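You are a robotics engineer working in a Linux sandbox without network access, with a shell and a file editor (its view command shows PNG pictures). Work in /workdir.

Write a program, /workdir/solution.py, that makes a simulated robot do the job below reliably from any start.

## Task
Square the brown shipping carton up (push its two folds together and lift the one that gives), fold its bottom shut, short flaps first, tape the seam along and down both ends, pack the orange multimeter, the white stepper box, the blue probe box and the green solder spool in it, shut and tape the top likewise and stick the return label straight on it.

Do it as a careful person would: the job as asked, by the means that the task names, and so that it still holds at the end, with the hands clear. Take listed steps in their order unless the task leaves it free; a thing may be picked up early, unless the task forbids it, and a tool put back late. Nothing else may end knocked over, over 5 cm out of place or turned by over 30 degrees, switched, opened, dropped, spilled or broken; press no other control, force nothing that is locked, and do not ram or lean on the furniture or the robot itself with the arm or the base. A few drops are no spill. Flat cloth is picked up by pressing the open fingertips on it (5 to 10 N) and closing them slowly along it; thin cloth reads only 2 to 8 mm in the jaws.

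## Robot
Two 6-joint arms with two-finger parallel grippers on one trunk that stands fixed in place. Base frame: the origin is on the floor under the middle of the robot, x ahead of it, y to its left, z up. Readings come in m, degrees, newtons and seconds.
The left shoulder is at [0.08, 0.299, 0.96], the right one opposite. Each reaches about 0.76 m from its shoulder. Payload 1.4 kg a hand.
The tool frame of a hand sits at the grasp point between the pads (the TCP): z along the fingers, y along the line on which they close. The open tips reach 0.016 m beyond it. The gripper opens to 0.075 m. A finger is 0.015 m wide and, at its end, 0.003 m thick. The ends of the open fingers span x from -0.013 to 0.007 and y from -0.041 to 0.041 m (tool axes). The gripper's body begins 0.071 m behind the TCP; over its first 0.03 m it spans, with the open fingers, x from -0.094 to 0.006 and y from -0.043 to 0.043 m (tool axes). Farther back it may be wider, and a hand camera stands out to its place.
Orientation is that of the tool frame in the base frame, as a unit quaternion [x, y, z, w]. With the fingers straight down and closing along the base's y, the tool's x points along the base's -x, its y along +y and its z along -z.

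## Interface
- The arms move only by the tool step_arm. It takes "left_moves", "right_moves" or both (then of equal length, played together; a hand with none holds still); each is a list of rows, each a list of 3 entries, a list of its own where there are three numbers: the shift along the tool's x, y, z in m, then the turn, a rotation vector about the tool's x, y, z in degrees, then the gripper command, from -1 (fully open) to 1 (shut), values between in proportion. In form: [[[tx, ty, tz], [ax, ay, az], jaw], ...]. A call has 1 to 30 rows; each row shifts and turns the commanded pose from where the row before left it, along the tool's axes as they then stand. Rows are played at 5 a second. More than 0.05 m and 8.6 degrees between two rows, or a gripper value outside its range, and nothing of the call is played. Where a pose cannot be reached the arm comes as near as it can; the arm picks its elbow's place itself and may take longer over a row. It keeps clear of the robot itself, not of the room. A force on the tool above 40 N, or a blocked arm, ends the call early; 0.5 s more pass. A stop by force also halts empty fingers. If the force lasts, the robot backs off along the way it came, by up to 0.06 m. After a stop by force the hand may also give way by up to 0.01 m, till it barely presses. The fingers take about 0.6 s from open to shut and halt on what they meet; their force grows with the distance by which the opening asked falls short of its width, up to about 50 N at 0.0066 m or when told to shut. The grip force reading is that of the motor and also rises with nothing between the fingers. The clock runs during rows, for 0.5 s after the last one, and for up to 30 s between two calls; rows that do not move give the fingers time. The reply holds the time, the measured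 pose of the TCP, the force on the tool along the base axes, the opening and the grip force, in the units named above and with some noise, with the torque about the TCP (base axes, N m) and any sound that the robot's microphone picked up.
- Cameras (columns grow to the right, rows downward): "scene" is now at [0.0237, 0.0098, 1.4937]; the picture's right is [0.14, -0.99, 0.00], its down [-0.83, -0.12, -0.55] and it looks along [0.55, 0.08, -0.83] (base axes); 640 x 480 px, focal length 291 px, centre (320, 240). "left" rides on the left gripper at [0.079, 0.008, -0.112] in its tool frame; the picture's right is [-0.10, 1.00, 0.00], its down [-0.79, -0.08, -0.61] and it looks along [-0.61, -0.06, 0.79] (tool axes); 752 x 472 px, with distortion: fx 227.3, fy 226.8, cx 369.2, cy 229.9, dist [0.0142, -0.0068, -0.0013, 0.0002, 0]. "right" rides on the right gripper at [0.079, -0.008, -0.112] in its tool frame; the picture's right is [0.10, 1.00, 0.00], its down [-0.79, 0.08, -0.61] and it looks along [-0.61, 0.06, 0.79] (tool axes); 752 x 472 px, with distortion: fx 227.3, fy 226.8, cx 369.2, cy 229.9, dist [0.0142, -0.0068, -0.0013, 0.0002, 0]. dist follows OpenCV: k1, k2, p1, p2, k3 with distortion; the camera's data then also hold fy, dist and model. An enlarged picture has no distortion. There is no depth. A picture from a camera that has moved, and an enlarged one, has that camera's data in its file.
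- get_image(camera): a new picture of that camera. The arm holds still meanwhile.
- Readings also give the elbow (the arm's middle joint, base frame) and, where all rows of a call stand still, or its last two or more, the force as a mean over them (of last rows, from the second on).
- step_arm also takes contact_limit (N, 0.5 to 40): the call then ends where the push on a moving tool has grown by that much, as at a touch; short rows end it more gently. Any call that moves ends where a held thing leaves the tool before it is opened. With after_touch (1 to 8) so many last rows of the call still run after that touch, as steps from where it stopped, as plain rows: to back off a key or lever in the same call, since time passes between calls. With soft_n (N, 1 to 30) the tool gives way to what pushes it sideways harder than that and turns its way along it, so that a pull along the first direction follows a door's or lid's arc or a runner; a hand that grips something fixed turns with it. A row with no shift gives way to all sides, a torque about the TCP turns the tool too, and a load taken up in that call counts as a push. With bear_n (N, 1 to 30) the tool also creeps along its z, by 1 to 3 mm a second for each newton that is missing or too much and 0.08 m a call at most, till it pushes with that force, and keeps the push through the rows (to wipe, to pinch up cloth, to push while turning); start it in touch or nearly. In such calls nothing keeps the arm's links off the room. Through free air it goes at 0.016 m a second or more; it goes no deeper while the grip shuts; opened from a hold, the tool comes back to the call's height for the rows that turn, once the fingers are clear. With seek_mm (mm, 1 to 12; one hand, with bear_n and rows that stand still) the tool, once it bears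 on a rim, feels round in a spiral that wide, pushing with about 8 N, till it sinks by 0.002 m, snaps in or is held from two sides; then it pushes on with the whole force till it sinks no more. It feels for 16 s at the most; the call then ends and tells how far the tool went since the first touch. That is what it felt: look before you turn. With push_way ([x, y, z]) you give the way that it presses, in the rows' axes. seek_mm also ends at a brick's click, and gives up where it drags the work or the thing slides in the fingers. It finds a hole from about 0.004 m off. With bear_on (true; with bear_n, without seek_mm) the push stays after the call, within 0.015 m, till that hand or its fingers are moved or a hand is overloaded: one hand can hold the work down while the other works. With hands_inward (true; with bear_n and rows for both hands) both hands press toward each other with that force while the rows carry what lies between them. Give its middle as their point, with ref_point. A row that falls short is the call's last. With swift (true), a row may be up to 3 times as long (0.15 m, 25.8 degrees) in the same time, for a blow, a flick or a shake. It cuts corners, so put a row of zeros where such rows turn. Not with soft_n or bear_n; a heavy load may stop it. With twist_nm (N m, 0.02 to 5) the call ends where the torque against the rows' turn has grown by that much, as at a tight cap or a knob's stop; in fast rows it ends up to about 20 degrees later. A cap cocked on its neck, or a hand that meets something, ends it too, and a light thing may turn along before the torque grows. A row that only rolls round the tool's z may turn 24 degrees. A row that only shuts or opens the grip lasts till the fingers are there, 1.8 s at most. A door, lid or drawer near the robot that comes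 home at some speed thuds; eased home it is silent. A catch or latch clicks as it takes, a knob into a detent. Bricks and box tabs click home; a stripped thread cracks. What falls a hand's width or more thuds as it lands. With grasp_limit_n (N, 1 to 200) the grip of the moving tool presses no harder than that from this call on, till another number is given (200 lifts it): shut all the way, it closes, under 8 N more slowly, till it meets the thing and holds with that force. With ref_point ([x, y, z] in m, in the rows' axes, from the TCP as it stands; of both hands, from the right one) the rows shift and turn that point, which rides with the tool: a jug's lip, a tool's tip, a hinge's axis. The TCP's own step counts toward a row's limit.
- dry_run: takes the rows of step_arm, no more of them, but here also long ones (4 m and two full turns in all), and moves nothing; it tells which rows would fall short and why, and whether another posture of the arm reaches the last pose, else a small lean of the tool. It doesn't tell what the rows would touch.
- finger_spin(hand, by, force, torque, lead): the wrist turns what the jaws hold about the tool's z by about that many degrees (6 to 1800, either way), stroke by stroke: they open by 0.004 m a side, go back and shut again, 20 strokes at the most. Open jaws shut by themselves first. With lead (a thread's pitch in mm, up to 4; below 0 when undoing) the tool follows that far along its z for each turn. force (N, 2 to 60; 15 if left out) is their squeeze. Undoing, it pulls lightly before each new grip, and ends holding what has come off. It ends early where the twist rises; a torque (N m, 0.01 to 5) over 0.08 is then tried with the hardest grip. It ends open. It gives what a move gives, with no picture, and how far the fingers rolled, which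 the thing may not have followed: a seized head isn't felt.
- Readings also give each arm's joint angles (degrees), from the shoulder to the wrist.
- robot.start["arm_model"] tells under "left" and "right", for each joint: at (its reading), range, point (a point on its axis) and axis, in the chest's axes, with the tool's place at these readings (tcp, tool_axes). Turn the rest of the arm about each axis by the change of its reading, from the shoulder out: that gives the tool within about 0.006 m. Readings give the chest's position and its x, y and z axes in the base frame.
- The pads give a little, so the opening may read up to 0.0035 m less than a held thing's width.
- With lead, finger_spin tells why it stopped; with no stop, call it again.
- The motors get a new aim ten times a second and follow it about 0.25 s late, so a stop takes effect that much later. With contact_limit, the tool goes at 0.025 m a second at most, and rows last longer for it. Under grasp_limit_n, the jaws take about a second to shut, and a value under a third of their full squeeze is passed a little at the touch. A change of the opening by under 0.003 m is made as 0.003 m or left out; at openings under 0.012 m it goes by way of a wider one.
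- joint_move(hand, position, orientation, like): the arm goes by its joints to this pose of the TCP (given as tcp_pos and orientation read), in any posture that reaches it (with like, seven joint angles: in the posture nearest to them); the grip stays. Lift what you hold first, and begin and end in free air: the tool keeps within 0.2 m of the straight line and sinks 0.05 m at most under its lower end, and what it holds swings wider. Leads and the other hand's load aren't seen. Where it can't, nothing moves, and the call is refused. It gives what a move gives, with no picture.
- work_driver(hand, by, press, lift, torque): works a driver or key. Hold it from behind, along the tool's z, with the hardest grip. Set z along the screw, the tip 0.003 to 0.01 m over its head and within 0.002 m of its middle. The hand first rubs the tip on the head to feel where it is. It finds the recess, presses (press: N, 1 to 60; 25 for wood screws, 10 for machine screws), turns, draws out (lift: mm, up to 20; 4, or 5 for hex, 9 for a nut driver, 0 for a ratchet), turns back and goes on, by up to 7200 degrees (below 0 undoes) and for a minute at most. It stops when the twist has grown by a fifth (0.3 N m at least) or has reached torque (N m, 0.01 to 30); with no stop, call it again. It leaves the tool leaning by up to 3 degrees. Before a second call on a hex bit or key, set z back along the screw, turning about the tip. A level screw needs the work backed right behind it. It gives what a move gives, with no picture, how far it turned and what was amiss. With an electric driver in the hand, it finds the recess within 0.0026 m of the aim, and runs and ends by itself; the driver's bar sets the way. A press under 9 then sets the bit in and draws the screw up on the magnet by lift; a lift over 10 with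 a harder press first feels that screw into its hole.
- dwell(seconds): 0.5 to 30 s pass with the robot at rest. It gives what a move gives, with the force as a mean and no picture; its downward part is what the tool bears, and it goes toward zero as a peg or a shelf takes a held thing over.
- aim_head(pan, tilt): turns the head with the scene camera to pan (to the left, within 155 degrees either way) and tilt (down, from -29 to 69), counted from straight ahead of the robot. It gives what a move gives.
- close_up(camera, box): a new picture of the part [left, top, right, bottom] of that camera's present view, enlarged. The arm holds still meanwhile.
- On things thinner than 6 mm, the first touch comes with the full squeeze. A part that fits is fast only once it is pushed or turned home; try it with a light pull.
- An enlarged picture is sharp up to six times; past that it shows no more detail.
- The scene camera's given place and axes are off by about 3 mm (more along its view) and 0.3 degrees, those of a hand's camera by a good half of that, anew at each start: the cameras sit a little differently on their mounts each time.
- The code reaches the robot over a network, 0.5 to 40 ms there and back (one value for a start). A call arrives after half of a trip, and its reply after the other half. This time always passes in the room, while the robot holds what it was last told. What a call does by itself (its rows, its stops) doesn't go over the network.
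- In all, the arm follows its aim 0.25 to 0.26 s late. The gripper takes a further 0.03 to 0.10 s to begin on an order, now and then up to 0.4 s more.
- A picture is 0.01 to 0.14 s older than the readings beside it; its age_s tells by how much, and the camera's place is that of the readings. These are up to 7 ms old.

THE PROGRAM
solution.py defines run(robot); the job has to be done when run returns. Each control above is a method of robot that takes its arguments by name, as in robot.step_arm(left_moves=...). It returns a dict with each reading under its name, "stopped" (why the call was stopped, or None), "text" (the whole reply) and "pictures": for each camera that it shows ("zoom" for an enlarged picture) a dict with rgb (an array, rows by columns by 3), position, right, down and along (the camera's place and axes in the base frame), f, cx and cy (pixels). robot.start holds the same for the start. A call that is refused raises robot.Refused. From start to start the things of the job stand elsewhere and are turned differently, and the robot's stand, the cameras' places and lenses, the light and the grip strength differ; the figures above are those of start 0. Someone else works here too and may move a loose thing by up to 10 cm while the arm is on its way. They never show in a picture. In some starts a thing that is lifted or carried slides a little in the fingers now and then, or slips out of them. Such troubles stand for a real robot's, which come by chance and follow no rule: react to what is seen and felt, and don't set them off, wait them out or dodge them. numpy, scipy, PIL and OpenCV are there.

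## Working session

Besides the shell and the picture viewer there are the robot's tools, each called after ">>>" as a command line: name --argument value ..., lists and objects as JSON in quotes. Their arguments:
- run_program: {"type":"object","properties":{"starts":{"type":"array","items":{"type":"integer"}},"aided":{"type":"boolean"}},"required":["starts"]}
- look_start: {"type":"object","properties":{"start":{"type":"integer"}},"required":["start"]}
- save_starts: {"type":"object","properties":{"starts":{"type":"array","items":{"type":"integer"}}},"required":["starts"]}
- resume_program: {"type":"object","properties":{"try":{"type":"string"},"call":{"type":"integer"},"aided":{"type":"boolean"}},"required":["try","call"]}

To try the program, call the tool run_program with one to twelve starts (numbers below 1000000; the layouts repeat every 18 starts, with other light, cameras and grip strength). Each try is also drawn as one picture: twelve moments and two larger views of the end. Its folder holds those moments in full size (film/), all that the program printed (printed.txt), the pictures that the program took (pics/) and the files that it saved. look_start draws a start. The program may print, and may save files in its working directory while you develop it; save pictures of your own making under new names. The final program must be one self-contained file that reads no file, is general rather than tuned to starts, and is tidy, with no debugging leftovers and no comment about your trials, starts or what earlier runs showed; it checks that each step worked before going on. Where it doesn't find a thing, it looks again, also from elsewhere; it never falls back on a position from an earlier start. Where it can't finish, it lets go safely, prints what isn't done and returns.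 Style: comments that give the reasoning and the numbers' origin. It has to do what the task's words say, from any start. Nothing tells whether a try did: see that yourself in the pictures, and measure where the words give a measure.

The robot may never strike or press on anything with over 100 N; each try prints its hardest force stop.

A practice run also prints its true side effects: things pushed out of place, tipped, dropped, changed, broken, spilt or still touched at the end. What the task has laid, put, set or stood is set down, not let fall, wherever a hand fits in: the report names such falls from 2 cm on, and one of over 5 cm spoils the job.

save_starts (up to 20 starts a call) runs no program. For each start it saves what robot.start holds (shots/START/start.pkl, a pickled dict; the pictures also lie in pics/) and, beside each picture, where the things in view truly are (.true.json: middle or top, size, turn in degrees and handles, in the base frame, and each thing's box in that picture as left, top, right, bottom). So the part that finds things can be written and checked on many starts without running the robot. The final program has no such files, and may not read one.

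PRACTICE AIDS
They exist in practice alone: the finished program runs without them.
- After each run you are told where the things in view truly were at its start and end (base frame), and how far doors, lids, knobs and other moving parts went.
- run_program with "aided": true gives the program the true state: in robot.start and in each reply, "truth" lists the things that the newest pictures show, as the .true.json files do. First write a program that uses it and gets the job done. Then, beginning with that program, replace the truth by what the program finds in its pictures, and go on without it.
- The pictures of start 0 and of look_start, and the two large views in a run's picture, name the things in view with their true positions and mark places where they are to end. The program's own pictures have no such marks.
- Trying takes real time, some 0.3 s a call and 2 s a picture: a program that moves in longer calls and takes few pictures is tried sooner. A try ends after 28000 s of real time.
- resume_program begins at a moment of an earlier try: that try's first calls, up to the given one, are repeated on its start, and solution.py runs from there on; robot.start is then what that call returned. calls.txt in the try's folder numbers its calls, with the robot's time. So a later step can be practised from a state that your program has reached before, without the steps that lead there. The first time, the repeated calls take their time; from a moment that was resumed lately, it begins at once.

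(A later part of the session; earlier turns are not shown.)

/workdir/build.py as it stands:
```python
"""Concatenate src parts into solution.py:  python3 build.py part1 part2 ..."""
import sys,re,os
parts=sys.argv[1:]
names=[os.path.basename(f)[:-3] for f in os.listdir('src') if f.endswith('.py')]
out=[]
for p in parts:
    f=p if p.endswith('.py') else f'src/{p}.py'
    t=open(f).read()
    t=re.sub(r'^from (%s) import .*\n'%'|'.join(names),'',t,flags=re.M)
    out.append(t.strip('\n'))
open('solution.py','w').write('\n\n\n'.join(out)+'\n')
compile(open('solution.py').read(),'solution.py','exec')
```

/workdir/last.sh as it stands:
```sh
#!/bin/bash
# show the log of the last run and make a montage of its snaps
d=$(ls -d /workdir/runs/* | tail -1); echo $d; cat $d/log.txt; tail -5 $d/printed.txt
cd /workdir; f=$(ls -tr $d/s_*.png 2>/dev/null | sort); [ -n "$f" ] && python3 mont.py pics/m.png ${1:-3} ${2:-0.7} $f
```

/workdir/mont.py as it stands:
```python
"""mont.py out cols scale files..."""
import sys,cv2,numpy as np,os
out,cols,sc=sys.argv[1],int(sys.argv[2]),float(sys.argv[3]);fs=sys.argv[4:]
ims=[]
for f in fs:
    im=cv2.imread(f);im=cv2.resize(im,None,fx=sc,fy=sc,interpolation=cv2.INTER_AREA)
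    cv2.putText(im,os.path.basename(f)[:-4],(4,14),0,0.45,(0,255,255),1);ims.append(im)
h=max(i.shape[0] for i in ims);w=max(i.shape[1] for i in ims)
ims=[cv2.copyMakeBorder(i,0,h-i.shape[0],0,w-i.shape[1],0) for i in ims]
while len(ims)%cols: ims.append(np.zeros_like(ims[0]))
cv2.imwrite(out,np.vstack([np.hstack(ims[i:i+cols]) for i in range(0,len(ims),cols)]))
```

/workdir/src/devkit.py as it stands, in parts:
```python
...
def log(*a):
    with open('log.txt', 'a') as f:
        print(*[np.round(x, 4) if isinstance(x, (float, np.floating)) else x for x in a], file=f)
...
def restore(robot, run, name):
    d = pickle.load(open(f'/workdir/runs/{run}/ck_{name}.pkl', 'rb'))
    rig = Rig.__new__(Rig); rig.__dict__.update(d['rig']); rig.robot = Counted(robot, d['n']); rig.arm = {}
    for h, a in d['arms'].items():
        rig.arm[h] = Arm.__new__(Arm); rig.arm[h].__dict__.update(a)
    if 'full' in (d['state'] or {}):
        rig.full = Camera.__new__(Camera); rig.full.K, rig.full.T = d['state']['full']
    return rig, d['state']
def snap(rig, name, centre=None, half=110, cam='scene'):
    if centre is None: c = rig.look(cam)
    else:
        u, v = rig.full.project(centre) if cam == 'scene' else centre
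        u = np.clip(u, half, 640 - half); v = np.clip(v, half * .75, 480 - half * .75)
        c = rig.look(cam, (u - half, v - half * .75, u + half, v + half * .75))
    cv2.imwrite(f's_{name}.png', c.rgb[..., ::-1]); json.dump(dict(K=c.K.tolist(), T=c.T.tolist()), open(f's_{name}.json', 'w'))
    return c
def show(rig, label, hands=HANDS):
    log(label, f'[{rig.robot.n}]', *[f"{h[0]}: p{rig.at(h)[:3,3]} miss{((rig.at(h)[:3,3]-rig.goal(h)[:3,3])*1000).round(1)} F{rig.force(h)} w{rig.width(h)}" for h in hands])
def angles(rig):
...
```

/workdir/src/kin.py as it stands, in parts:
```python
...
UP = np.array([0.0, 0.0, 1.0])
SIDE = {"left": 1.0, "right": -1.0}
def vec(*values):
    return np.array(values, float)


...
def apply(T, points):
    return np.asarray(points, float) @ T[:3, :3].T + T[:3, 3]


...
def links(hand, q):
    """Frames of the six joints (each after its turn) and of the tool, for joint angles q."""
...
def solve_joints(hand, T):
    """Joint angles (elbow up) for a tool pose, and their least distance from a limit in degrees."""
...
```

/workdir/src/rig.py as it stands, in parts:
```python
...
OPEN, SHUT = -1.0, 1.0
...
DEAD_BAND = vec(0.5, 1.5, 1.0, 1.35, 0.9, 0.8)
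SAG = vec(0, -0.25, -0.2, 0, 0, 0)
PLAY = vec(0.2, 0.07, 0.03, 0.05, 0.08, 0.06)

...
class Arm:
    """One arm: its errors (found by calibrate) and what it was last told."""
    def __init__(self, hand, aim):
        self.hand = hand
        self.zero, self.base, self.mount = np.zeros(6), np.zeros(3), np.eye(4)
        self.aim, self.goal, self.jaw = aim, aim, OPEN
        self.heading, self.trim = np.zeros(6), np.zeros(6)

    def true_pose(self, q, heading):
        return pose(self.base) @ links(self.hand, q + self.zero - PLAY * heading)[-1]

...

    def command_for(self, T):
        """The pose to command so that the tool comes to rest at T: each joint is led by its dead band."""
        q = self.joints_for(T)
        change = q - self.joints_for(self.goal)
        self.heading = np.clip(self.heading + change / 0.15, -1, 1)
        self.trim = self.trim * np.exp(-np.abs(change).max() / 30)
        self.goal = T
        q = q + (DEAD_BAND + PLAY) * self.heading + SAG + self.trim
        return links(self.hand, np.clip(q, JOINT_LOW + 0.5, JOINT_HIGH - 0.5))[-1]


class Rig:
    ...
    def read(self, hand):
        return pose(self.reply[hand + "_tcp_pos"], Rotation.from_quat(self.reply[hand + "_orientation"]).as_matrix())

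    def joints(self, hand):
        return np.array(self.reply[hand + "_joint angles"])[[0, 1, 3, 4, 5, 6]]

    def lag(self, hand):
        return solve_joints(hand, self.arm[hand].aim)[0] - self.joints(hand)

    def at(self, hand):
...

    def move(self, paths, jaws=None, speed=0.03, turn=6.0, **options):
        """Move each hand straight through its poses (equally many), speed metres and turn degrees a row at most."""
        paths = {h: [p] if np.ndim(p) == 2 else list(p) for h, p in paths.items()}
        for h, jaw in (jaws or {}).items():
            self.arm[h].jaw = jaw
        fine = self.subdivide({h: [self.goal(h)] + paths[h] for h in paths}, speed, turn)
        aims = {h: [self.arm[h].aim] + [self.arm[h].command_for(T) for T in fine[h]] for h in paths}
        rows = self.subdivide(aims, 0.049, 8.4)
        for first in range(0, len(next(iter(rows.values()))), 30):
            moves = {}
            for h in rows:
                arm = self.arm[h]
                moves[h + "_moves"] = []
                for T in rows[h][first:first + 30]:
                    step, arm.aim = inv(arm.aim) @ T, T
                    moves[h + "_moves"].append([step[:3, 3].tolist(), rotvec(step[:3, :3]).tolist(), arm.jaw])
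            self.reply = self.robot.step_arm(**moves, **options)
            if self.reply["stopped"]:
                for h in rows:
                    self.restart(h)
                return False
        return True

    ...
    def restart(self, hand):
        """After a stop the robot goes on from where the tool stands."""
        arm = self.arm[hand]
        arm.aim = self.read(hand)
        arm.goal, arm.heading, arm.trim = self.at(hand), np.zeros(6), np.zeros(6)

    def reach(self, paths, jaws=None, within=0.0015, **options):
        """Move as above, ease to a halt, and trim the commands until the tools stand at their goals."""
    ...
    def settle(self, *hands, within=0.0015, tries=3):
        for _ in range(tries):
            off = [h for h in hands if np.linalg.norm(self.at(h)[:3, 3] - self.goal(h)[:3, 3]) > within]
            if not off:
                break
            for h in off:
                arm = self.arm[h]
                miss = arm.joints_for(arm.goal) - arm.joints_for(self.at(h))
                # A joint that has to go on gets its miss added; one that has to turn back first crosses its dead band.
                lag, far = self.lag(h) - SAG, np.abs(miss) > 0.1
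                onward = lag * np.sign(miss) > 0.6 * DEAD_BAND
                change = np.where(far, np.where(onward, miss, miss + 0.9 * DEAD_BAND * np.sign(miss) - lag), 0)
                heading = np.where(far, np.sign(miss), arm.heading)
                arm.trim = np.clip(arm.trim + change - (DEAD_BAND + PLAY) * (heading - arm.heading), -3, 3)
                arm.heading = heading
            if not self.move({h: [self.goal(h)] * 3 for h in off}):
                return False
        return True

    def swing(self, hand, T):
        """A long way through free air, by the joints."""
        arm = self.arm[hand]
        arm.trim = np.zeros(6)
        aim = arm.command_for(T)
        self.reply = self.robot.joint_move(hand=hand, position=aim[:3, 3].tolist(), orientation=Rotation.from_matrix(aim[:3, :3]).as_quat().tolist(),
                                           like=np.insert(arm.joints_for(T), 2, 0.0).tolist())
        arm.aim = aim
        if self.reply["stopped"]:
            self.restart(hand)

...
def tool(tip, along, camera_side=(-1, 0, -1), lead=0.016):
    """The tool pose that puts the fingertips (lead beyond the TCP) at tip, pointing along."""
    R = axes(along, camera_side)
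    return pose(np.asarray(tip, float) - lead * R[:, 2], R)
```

```bash
cd /workdir; python3 - <<'E'
s=open('src/kin.py').read()
s+='''

def joint_torques(hand, q, point, force):
    """The torque at each joint (N m) that makes the tool exert a force at a point given in the tool frame."""
    frames, s = links(hand, q), SIDE[hand]
    at = apply(frames[-1], point)
    own_axes = ((0, 0, -s), (0, 1, 0), (0, 1, 0), (0, 1, 0), (0, 0, s), (-s, 0, 0))
    return np.array([(T[:3, :3] @ axis) @ np.cross(at - T[:3, 3], force) for T, axis in zip(frames, own_axes)])
'''
open('src/kin.py','w').write(s)
s=open('src/rig.py').read()
s=s.replace("PLAY = vec(","STIFFNESS = np.radians(vec(80, 80, 80, 25, 22, 12))  # N m per degree\nTIP = vec(0, 0, 0.016)\nPLAY = vec(")
s=s.replace("""        self.heading, self.trim = np.zeros(6), np.zeros(6)

""","""        self.heading, self.trim = np.zeros(6), np.zeros(6)
        self.push, self.push_at, self.weight, self.weight_at = np.zeros(3), TIP, 0.0, TIP

""",1)
s=s.replace("""        q = q + (DEAD_BAND + PLAY) * self.heading + SAG + self.trim
""","""        torque = joint_torques(self.hand, q, self.push_at, self.push) + joint_torques(self.hand, q, self.weight_at, self.weight * UP)
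        self.bend = torque / STIFFNESS
        q = q + (DEAD_BAND + PLAY) * self.heading + SAG + self.bend + self.trim
""")
s=s.replace("""        return solve_joints(hand, self.arm[hand].aim)[0] - self.joints(hand)
""","""        return solve_joints(hand, self.arm[hand].aim)[0] - self.joints(hand)
""")
s=s.replace("lag, far = self.lag(h) - SAG, np.abs","lag, far = self.lag(h) - SAG - arm.bend, np.abs")
s=s.replace("self.push, self.push_at, self.weight, self.weight_at = np.zeros(3), TIP, 0.0, TIP","self.push, self.push_at, self.weight, self.weight_at, self.bend = np.zeros(3), TIP, 0.0, TIP, np.zeros(6)")
s=s.replace("def move(self, paths, jaws=None, speed=0.03, turn=6.0, **options):","def move(self, paths, jaws=None, speed=0.03, turn=6.0, push=None, **options):")
s=s.replace("""        aims = {h: [self.arm[h].aim] + [self.arm[h].command_for(T) for T in fine[h]] for h in paths}
""","""        aims = {}
        for h in paths:
            arm = self.arm[h]
            pushes = np.linspace(arm.push, (push or {}).get(h, arm.push), len(fine[h]) + 1)[1:]
            aims[h] = [arm.aim] + [arm.command_for(T, force) for T, force in zip(fine[h], pushes)]
""")
s=s.replace("def command_for(self, T):","def command_for(self, T, push):").replace("        self.goal = T\n","        self.goal, self.push = T, push\n").replace("aim = arm.command_for(T)","aim = arm.command_for(T, np.zeros(3))")
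s=s.replace("arm.goal, arm.heading, arm.trim = self.at(hand), np.zeros(6), np.zeros(6)","arm.goal, arm.heading, arm.trim, arm.push = self.at(hand), np.zeros(6), np.zeros(6), np.zeros(3)")
open('src/rig.py','w').write(s)
s=open('src/devkit.py').read()
s=s.replace("rig.arm[h] = Arm.__new__(Arm);","rig.arm[h] = Arm(h, a['aim']);")
open('src/devkit.py','w').write(s)
E
cat > exp/e6.py <<'E'
def run(robot):
    g,st=restore(robot,'008_start0','cal')
    C=vec(0.47,0.05,0.80)
    dl=vec(0.45,-0.75,-1);dr=vec(0.45,0.45,-1)
    L=lambda y,z,d=dl: tool((0.478,y,z),d)
    R=lambda y,z,d=dr: tool((0.478,y,z),d)
    g.swing('left',L(0.252,0.85));g.swing('right',R(-0.152,0.85))
    g.reach({'left':L(0.252,0.765),'right':R(-0.152,0.765)},{'left':SHUT,'right':SHUT})
    g.reach({'left':L(0.250,0.745),'right':R(-0.146,0.745)});show(g,'down')
    g.move({'left':L(0.2375,0.745),'right':R(-0.133,0.745)},speed=0.005);show(g,'push')
    for F,z in ((5,0.745),(10,0.752),(15,0.756),(20,0.756),(25,0.756),(30,0.756),(35,0.756)):
        ok=g.move({'left':[L(0.2375,0.745)]*5,'right':[R(-0.133,z)]*5},push={'left':vec(0,-F,0),'right':vec(0,F,0)});show(g,f'F{F}')
        log('    lag',g.lag('left').round(1),g.lag('right').round(1))
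        snap(g,f'1_{F:02d}',C,130);angles(g)
        if not ok or g.at('right')[1,3]-g.at('left')[1,3]>-0.36: break
    g.move({'left':[L(0.26,0.75)]*8,'right':[R(-0.15,0.8)]*8},push={'left':vec(0,0,0),'right':vec(0,0,0)});show(g,f'back')
    snap(g,f'3',C,130);angles(g)
E
python3 build.py kin rig calib devkit exp/e6.py
```

```text
(no output)
```

>>> resume_program --try "008_start0" --call 69 --aided true

```text
start 0: the program ran to its end; ended at 74 s after 17 calls; force stops 0; side effects: none; picture: runs/013_start0/film.png
truly, at the start (base frame, m): brown shipping carton middle [0.487, 0.125, 0.742], turned -90.0 degrees; orange multimeter middle [0.372, 0.333, 0.755], turned 164.0 degrees; brown shipping carton inside top [0.447, 0.125, 0.818], turned -90.0 degrees; white stepper box middle [0.362, 0.445, 0.759], turned -40.0 degrees; blue probe box middle [0.495, 0.316, 0.752], turned -167.0 degrees; green solder spool middle [0.492, -0.36, 0.754], turned -75.0 degrees; return label middle [0.597, 0.36, 0.815], turned -90.0 degrees; brown shipping carton back bottom flap middle [0.403, -0.025, 0.751], turned to 0.0 degrees (shut 90.0, open 0.0); brown shipping carton left bottom flap middle [0.407, 0.16, 0.748], turned to 0.0 degrees (shut 90.0, open 0.0); brown shipping carton front bottom flap middle [0.403, 0.125, 0.742], turned to 0.0 degrees (shut 90.0, open 0.0); brown shipping carton back wall middle [0.487, -0.025, 0.751], turned to 178.0 degrees (shut 90.0, open 0.0); brown shipping carton left wall middle [0.487, 0.16, 0.748], turned to 2.0 degrees (shut 90.0, open 0.0); brown shipping carton left top flap middle [0.567, 0.16, 0.748], turned to 0.0 degrees (shut 90.0, open 0.0); brown shipping carton back top flap middle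 [0.571, -0.025, 0.751], turned to 0.0 degrees (shut 90.0, open 0.0); white sleeve middle [0.399, 0.586, 0.762], turned 90.0 degrees; label feeder middle [0.623, 0.36, 0.777], turned -90.0 degrees
truly, at the end (base frame, m): brown shipping carton middle [0.489, 0.146, 0.742], turned -91.0 degrees; orange multimeter middle [0.372, 0.333, 0.755], turned 164.0 degrees; brown shipping carton inside top [0.449, 0.147, 0.818], turned -91.0 degrees; white stepper box middle [0.362, 0.445, 0.759], turned -40.0 degrees; blue probe box middle [0.495, 0.316, 0.752], turned -167.0 degrees; green solder spool middle [0.492, -0.36, 0.754], turned -75.0 degrees; return label middle [0.597, 0.36, 0.815], turned -90.0 degrees; brown shipping carton left wall middle [0.489, 0.181, 0.748], turned to 2.0 degrees (shut 90.0, open 0.0); brown shipping carton left bottom flap middle [0.409, 0.183, 0.748], turned to 0.0 degrees (shut 90.0, open 0.0); brown shipping carton left top flap middle [0.569, 0.179, 0.748], turned to 0.0 degrees (shut 90.0, open 0.0); blue tape gun middle [0.511, -0.261, 0.769], turned 10.0 degrees; brown shipping carton right wall middle [0.484, -0.039, 0.744], turned to 2.0 degrees (shut 90.0, open 0.0); brown shipping carton front bottom flap middle [0.405, 0.148, 0.742], turned to 0.0 degrees (shut 90.0, open 0.0); brown shipping carton right bottom flap middle [0.404, -0.037, 0.744], turned to -0.0 degrees (shut 90.0, open 0.0); brown shipping carton front top flap middle [0.572, 0.144, 0.742], turned to 0.0 degrees (shut 90.0, open 0.0); brown shipping carton right top flap middle [0.564, -0.041, 0.744], turned to -0.0 degrees (shut 90.0, open 0.0)
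truly, parts that move: brown shipping carton back bottom flap turns from 90 (shut) to 0 (open) degrees: 0 at the start, 0 to 0 on the way, 0 at the end; brown shipping carton left bottom flap turns from 90 (shut) to 0 (open) degrees: 0 at the start, 0 to 0 on the way, 0 at the end; brown shipping carton front bottom flap turns from 90 (shut) to 0 (open) degrees: 0 at the start, 0 to 0 on the way, 0 at the end; brown shipping carton back wall turns from 90 (shut) to 0 (open) degrees: 178 at the start, 178 to 178 on the way, 178 at the end; brown shipping carton left wall turns from 90 (shut) to 0 (open) degrees: 2 at the start, 2 to 2 on the way, 2 at the end; brown shipping carton left top flap turns from 90 (shut) to 0 (open) degrees: 0 at the start, 0 to 0 on the way, 0 at the end; brown shipping carton back top flap turns from 90 (shut) to 0 (open) degrees: 0 at the start, 0 to 0 on the way, 0 at the end; brown shipping carton front top flap turns from 90 (shut) to 0 (open) degrees: 0 at the start, 0 to 0 on the way, 0 at the end
```

```bash
/workdir/last.sh 4 0.5
```

```text
/workdir/runs/013_start0
down [79] l: p[0.4712 0.2584 0.7568] miss[-1.4 -0.7 -0.2] F[-5.7  -1.64  1.11] w0.0 r: p[ 0.4703 -0.1511  0.7576] miss[-1.6  1.  -0.9] F[ 5.33  1.52 -3.58] w0.0
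push [80] l: p[0.4697 0.2445 0.757 ] miss[-2.9 -2.  -0.1] F[ 6.9  3.2 -4.6] w0.0 r: p[ 0.4689 -0.1391  0.7567] miss[-3.  -0.1 -1.8] F[-5.5 -3.4  3.3] w0.0
F5 [81] l: p[0.472  0.2415 0.7589] miss[-0.5 -5.1  1.9] F[ 5.5  5.1 -1.8] w0.0 r: p[ 0.4699 -0.1373  0.7564] miss[-2.1  1.8 -2.1] F[-7.6 -7.1  2.9] w0.0
    lag [ 1.3 -1.4  0.7 -0.7 -1.6  1.1] [ 1.6  1.2 -1.4 -0.8 -2.3  1.4]
   truth carton[0.487, 0.126, 0.742] yaw-89.0 tilt0 LW=2 LBF=0 LTF=0 FBF=0 FTF=0 BWk=178 BBFk=0 BTFk=0 gun[0.511, -0.261, 0.769] yaw10.0 tilt0 
F10 [83] l: p[0.4665 0.2169 0.7633] miss[ -6.  -29.6   6.3] F[ 6.4  1.5 -2.8] w0.0 r: p[ 0.4637 -0.1072  0.7701] miss[-8.2 31.9  4.6] F[-1.4 -0.9 -4.5] w0.0
    lag [ 0.2 -1.1  0.5 -0.3 -1.2  0.6] [ 0.5 -1.9 -1.3  0.7 -0.9  0.8]
   truth carton[0.489, 0.146, 0.742] yaw-91.0 tilt0 LW=2 LBF=0 LTF=0 FBF=0 FTF=0 BWk=178 BBFk=0 BTFk=0 gun[0.511, -0.261, 0.769] yaw10.0 tilt0 
back [85] l: p[0.4726 0.2638 0.7704] miss[ 0.  -5.3  8.4] F[-0.1 -0.9 -3.3] w0.0 r: p[ 0.4728 -0.148   0.8199] miss[0.9 8.1 6.4] F[-0.6  1.2 -3.3] w0.0
   truth carton[0.489, 0.146, 0.742] yaw-91.0 tilt0 LW=2 LBF=0 LTF=0 FBF=0 FTF=0 BWk=178 BBFk=0 gun[0.511, -0.261, 0.769] yaw10.0 tilt0 
```

View /workdir/pics/m.png

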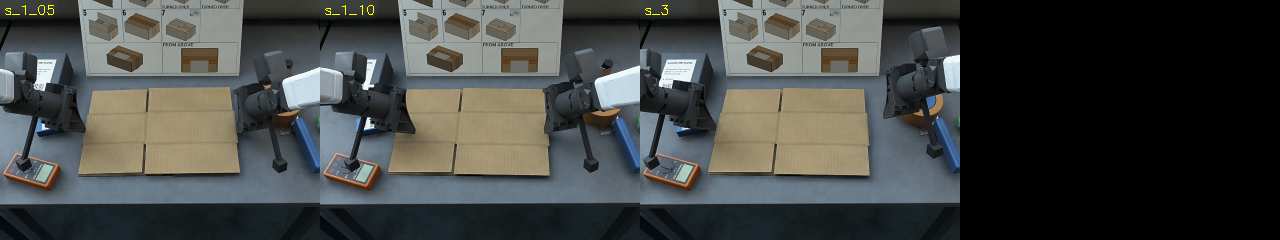

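```bash
cd /workdir && ls && ls runs exp src && cat src/kin.py && cat src/rig.py
```

```text
boxfit.py
build.py
dev.py
exp
fitm.py
fitm2.py
kin_test.py
last.sh
match.py
mont.py
o0.txt
o1.txt
pfit.py
pics
runs
sfm.py
shots
solution.py
src
start0
truthtab.py
exp:
e1.py
e2.py
e3.py
e4.py
e5.py
e6.py
e7.py

runs:
002_start0
003_start0
004_start0
005_start0
006_start0
006_start11
007_start0
007_start11
008_start0
009_start0
010_start0
011_start0
012_start0
013_start0

src:
calib.py
devkit.py
kin.py
rig.py
import numpy as np
import cv2
from scipy.optimize import least_squares
from scipy.spatial.transform import Rotation

UP = np.array([0.0, 0.0, 1.0])
SIDE = {"left": 1.0, "right": -1.0}


def vec(*values):
    return np.array(values, float)


def unit(v):
    return np.asarray(v, float) / np.linalg.norm(v)


def rot(axis, degrees):
    return Rotation.from_rotvec(unit(axis) * np.radians(degrees)).as_matrix()


def rotvec(R):
    return np.degrees(Rotation.from_matrix(R).as_rotvec())


def wrap(angle, period=360.0):
    return (angle + period / 2) % period - period / 2


def pose(p=(0, 0, 0), R=None):
    T = np.eye(4)
    T[:3, 3] = p
    if R is not None:
        T[:3, :3] = R
    return T


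def inv(T):
    return pose(-T[:3, :3].T @ T[:3, 3], T[:3, :3].T)


def apply(T, points):
    return np.asarray(points, float) @ T[:3, :3].T + T[:3, 3]


def axes(z, x):
    """Tool axes with the fingers along z and the camera's side (+x) as near to x as may be."""
    z = unit(z)
    x = unit(np.asarray(x, float) - z * (z @ np.asarray(x, float)))
    return np.column_stack([x, np.cross(z, x), z])


def blend(A, B, s):
    turn = Rotation.from_matrix(A[:3, :3].T @ B[:3, :3]).as_rotvec()
    return pose(A[:3, 3] + s * (B[:3, 3] - A[:3, 3]), A[:3, :3] @ Rotation.from_rotvec(turn * s).as_matrix())


# Link lengths and joint ranges, read from robot.start["arm_model"] (the same for both arms).
UPPER_ARM, FOREARM, FOREARM_RISE, WRIST_LINK, HAND, HAND_OFFSET = 0.264, 0.245, 0.060, 0.074, 0.1663, 0.044
SHOULDER_Z, YAW_AXIS_X, YAW_AXIS_Y, SHOULDER_AHEAD = 0.96, 0.06, 0.30, 0.02
JOINT_LOW = vec(-148, -88, 2, -88, 2, -118)
JOINT_HIGH = vec(173, 118, 175, 88, 178, 118)


def links(hand, q):
    """Frames of the six joints (each after its turn) and of the tool, for joint angles q."""
    s = SIDE[hand]
    steps = [((YAW_AXIS_X, s * YAW_AXIS_Y, SHOULDER_Z), (0, 0, -s), q[0]),
             ((SHOULDER_AHEAD, 0, 0), (0, 1, 0), q[1]),
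             ((0, 0, UPPER_ARM), (0, 1, 0), q[2] - 90),
             ((FOREARM, 0, FOREARM_RISE), (0, 1, 0), q[3]),
             ((WRIST_LINK, 0, 0), (0, 0, s), q[4] - 90),
             ((0, 0, 0), (-s, 0, 0), q[5])]
    T, frames = np.eye(4), []
    for offset, axis, angle in steps:
        T = T @ pose(offset, rot(axis, angle))
        frames.append(T)
    frames.append(T @ pose((HAND, 0, -HAND_OFFSET), axes((1, 0, 0), (0, 0, -1))))
    return frames


def solve_joints(hand, T):
    """Joint angles (elbow up) for a tool pose, and their least distance from a limit in degrees."""
    s = SIDE[hand]
    R = T[:3, :3]
    wrist = apply(T, (-HAND_OFFSET, 0, -HAND)) - vec(YAW_AXIS_X, s * YAW_AXIS_Y, SHOULDER_Z)
    yaw = np.degrees(np.arctan2(wrist[1], wrist[0]))
    back = rot(UP, -yaw)
    z = back @ R[:, 2]
    pitch = np.degrees(np.arctan2(-z[2], z[0]))
    pitch += 360 * (pitch < -120)
    swing = np.degrees(np.arcsin(np.clip(z[1], -1, 1)))
    x = (rot((0, 1, 0), pitch) @ rot(UP, swing)).T @ back @ R[:, 0]
    roll = np.degrees(np.arctan2(x[1], -x[2]))
    ahead = np.hypot(*wrist[:2]) - SHOULDER_AHEAD - WRIST_LINK * np.cos(np.radians(pitch))
    above = wrist[2] + WRIST_LINK * np.sin(np.radians(pitch))
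    fore, reach = np.hypot(FOREARM, FOREARM_RISE), np.hypot(ahead, above)
    cos_elbow = (reach ** 2 - UPPER_ARM ** 2 - fore ** 2) / (2 * UPPER_ARM * fore)
    bend = np.arccos(np.clip(cos_elbow, -1, 1))
    q2 = np.degrees(np.arctan2(ahead, above) - np.arctan2(fore * np.sin(bend), UPPER_ARM + fore * np.cos(bend)))
    q3 = np.degrees(bend + np.arctan2(FOREARM_RISE, FOREARM))
    q = vec(-s * yaw, q2, q3, pitch - q2 - q3 + 90, 90 + s * swing, -s * roll)
    stretch = np.degrees(bend) - 15 if cos_elbow < 1 else -15 - 1000 * (reach - UPPER_ARM - fore)
    return q, min(np.min(q - JOINT_LOW), np.min(JOINT_HIGH - q), stretch)


def joint_torques(hand, q, point, force):
    """The torque at each joint (N m) that makes the tool exert a force at a point given in the tool frame."""
    frames, s = links(hand, q), SIDE[hand]
    at = apply(frames[-1], point)
    own_axes = ((0, 0, -s), (0, 1, 0), (0, 1, 0), (0, 1, 0), (0, 0, s), (-s, 0, 0))
    return np.array([(T[:3, :3] @ axis) @ np.cross(at - T[:3, 3], force) for T, axis in zip(frames, own_axes)])
from kin import *

HANDS = ("left", "right")
OPEN, SHUT = -1.0, 1.0
MAX_OPENING = 0.075
TABLE = 0.74

# Joint friction leaves each motor this many degrees short of its command; the gears' play loses a little more.
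DEAD_BAND = vec(0.5, 1.5, 1.0, 1.35, 0.9, 0.8)
SAG = vec(0, -0.25, -0.2, 0, 0, 0)
STIFFNESS = np.radians(vec(80, 80, 80, 25, 22, 12))  # N m per degree
TIP = vec(0, 0, 0.016)
PLAY = vec(0.2, 0.07, 0.03, 0.05, 0.08, 0.06)


def jaw_for(width):
    return float(np.clip(1 - 2 * width / MAX_OPENING, -1, 1))


class Failed(Exception):
    """A step that cannot be finished."""


class Camera:
    """A picture with its pinhole model (the lens distortion is taken out)."""

    def __init__(self, picture):
        self.rgb = np.ascontiguousarray(picture["rgb"])
        self.K = np.array([[picture["f"], 0, picture["cx"] - 0.5], [0, picture.get("fy", picture["f"]), picture["cy"] - 0.5], [0, 0, 1.0]])
        if picture.get("dist") is not None and np.any(picture["dist"]):
            self.rgb = cv2.undistort(self.rgb, self.K, np.asarray(picture["dist"], float))
        R = np.column_stack([picture["right"], picture["down"], picture["along"]])
        self.T = pose(picture["position"], Rotation.from_matrix(R).as_matrix())

    def project(self, points):
        c = apply(inv(self.T), points) @ self.K.T
        return c[..., :2] / np.maximum(c[..., 2:], 1e-6)

    def own_rays(self, pixels):
        pixels = np.asarray(pixels, float)
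        rays = np.concatenate([pixels, np.ones(pixels.shape[:-1] + (1,))], -1) @ np.linalg.inv(self.K).T
        return rays / np.linalg.norm(rays, axis=-1, keepdims=True)

    def rays(self, pixels):
        return self.own_rays(pixels) @ self.T[:3, :3].T

    def on_plane(self, pixels, point, normal=UP):
        rays = self.rays(pixels)
        return self.T[:3, 3] + rays * (((np.asarray(point) - self.T[:3, 3]) @ normal) / (rays @ normal))[..., None]

    def at_height(self, pixels, z):
        return self.on_plane(pixels, (0, 0, z))


def small_pose(x):
    """A pose from a shift (m) and a rotation vector (degrees)."""
    return pose(x[:3], Rotation.from_rotvec(np.radians(x[3:6])).as_matrix())


class Arm:
    """One arm: its errors (found by calibrate) and what it was last told."""

    def __init__(self, hand, aim):
        self.hand = hand
        self.zero, self.base, self.mount = np.zeros(6), np.zeros(3), np.eye(4)
        self.aim, self.goal, self.jaw = aim, aim, OPEN
        self.heading, self.trim = np.zeros(6), np.zeros(6)
        self.push, self.push_at, self.weight, self.weight_at, self.bend = np.zeros(3), TIP, 0.0, TIP, np.zeros(6)

    def true_pose(self, q, heading):
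        return pose(self.base) @ links(self.hand, q + self.zero - PLAY * heading)[-1]

    def joints_for(self, T):
        return solve_joints(self.hand, pose(-self.base) @ T)[0] - self.zero

    def margin(self, T):
        """Degrees that the tightest joint has to spare at this true pose."""
        q, spare = solve_joints(self.hand, pose(-self.base) @ T)
        q = q - self.zero
        return min(spare + 6, np.min(q - JOINT_LOW), np.min(JOINT_HIGH - q))

    def command_for(self, T, push):
        """The pose to command so that the tool comes to rest at T: each joint is led by its dead band."""
        q = self.joints_for(T)
        change = q - self.joints_for(self.goal)
        self.heading = np.clip(self.heading + change / 0.15, -1, 1)
        self.trim = self.trim * np.exp(-np.abs(change).max() / 30)
        self.goal, self.push = T, push
        torque = joint_torques(self.hand, q, self.push_at, self.push) + joint_torques(self.hand, q, self.weight_at, self.weight * UP)
        self.bend = torque / STIFFNESS
        q = q + (DEAD_BAND + PLAY) * self.heading + SAG + self.bend + self.trim
        return links(self.hand, np.clip(q, JOINT_LOW + 0.5, JOINT_HIGH - 0.5))[-1]


class Rig:
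    """The robot, moved and read in true base-frame poses."""

    def __init__(self, robot):
        self.robot, self.reply = robot, robot.start
        self.arm = {h: Arm(h, self.read(h)) for h in HANDS}
        self.head_mount = np.eye(4)

    def read(self, hand):
        return pose(self.reply[hand + "_tcp_pos"], Rotation.from_quat(self.reply[hand + "_orientation"]).as_matrix())

    def joints(self, hand):
        return np.array(self.reply[hand + "_joint angles"])[[0, 1, 3, 4, 5, 6]]

    def lag(self, hand):
        return solve_joints(hand, self.arm[hand].aim)[0] - self.joints(hand)

    def at(self, hand):
        """Where the tool truly is."""
        q = solve_joints(hand, self.read(hand))[0]
        return self.arm[hand].true_pose((q + self.joints(hand)) / 2, np.tanh(2 * self.lag(hand) / DEAD_BAND))

    def goal(self, hand):
        return self.arm[hand].goal

    def force(self, hand):
        return np.array(self.reply.get(hand + "_mean force", self.reply[hand + "_wrist_force"]))

    def width(self, hand):
        return self.reply[hand + "_width"]

    def move(self, paths, jaws=None, speed=0.03, turn=6.0, push=None, **options):
        """Move each hand straight through its poses (equally many), speed metres and turn degrees a row at most."""
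        paths = {h: [p] if np.ndim(p) == 2 else list(p) for h, p in paths.items()}
        for h, jaw in (jaws or {}).items():
            self.arm[h].jaw = jaw
        fine = self.subdivide({h: [self.goal(h)] + paths[h] for h in paths}, speed, turn)
        aims = {}
        for h in paths:
            arm = self.arm[h]
            pushes = np.linspace(arm.push, (push or {}).get(h, arm.push), len(fine[h]) + 1)[1:]
            aims[h] = [arm.aim] + [arm.command_for(T, force) for T, force in zip(fine[h], pushes)]
        rows = self.subdivide(aims, 0.049, 8.4)
        for first in range(0, len(next(iter(rows.values()))), 30):
            moves = {}
            for h in rows:
                arm = self.arm[h]
                moves[h + "_moves"] = []
                for T in rows[h][first:first + 30]:
                    step, arm.aim = inv(arm.aim) @ T, T
                    moves[h + "_moves"].append([step[:3, 3].tolist(), rotvec(step[:3, :3]).tolist(), arm.jaw])
            self.reply = self.robot.step_arm(**moves, **options)
            if self.reply["stopped"]:
                for h in rows:
                    self.restart(h)
                return False
        return True

    @staticmethod
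    def subdivide(paths, speed, turn):
        fine = {h: [] for h in paths}
        for k in range(1, len(next(iter(paths.values())))):
            gaps = [inv(path[k - 1]) @ path[k] for path in paths.values()]
            count = max(max(np.linalg.norm(g[:3, 3]) / speed, np.linalg.norm(rotvec(g[:3, :3])) / turn) for g in gaps)
            count = max(1, int(np.ceil(count - 1e-6)))
            for h, path in paths.items():
                fine[h] += [blend(path[k - 1], path[k], (i + 1) / count) for i in range(count)]
        return fine

    def restart(self, hand):
        """After a stop the robot goes on from where the tool stands."""
        arm = self.arm[hand]
        arm.aim = self.read(hand)
        arm.goal, arm.heading, arm.trim, arm.push = self.at(hand), np.zeros(6), np.zeros(6), np.zeros(3)

    def reach(self, paths, jaws=None, within=0.0015, **options):
        """Move as above, ease to a halt, and trim the commands until the tools stand at their goals."""
        paths = {h: [self.goal(h)] + ([p] if np.ndim(p) == 2 else list(p)) for h, p in paths.items()}
        length = max(max(np.linalg.norm(p[-1][:3, 3] - p[-2][:3, 3]) for p in paths.values()), 1e-6)
        ease = [1 - left / length for left in (0.025, 0.01, 0.003) if left < 0.8 * length] + [1, 1]
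        if not self.move({h: p[1:-1] + [blend(p[-2], p[-1], s) for s in ease] for h, p in paths.items()}, jaws, **options):
            return False
        return self.settle(*paths, within=within)

    def settle(self, *hands, within=0.0015, tries=3):
        for _ in range(tries):
            off = [h for h in hands if np.linalg.norm(self.at(h)[:3, 3] - self.goal(h)[:3, 3]) > within]
            if not off:
                break
            for h in off:
                arm = self.arm[h]
                miss = arm.joints_for(arm.goal) - arm.joints_for(self.at(h))
                # A joint that has to go on gets its miss added; one that has to turn back first crosses its dead band.
                lag, far = self.lag(h) - SAG - arm.bend, np.abs(miss) > 0.1
                onward = lag * np.sign(miss) > 0.6 * DEAD_BAND
                change = np.where(far, np.where(onward, miss, miss + 0.9 * DEAD_BAND * np.sign(miss) - lag), 0)
                heading = np.where(far, np.sign(miss), arm.heading)
                arm.trim = np.clip(arm.trim + change - (DEAD_BAND + PLAY) * (heading - arm.heading), -3, 3)
                arm.heading = heading
            if not self.move({h: [self.goal(h)] * 3 for h in off}):
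                return False
        return True

    def swing(self, hand, T):
        """A long way through free air, by the joints."""
        arm = self.arm[hand]
        arm.trim = np.zeros(6)
        aim = arm.command_for(T, np.zeros(3))
        self.reply = self.robot.joint_move(hand=hand, position=aim[:3, 3].tolist(), orientation=Rotation.from_matrix(aim[:3, :3]).as_quat().tolist(),
                                           like=np.insert(arm.joints_for(T), 2, 0.0).tolist())
        arm.aim = aim
        if self.reply["stopped"]:
            self.restart(hand)

    def grip(self, hand, jaw, **options):
        self.move({hand: [self.goal(hand)] * 3}, {hand: jaw}, **options)
        return self.width(hand)

    def look(self, name, box=None):
        """A picture, or an enlarged part of it, with the camera's true pose."""
        if box is None:
            cam = Camera(self.robot.get_image(camera=name)["pictures"][name])
        else:
            cam = Camera(self.robot.close_up(camera=name, box=[int(round(v)) for v in box])["pictures"]["zoom"])
        if name == "scene":
            cam.T = cam.T @ self.head_mount
        else:
            cam.T = self.at(name) @ inv(self.read(name)) @ cam.T @ self.arm[name].mount
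        return cam


def tool(tip, along, camera_side=(-1, 0, -1), lead=0.016):
    """The tool pose that puts the fingertips (lead beyond the TCP) at tip, pointing along."""
    R = axes(along, camera_side)
    return pose(np.asarray(tip, float) - lead * R[:, 2], R)
```

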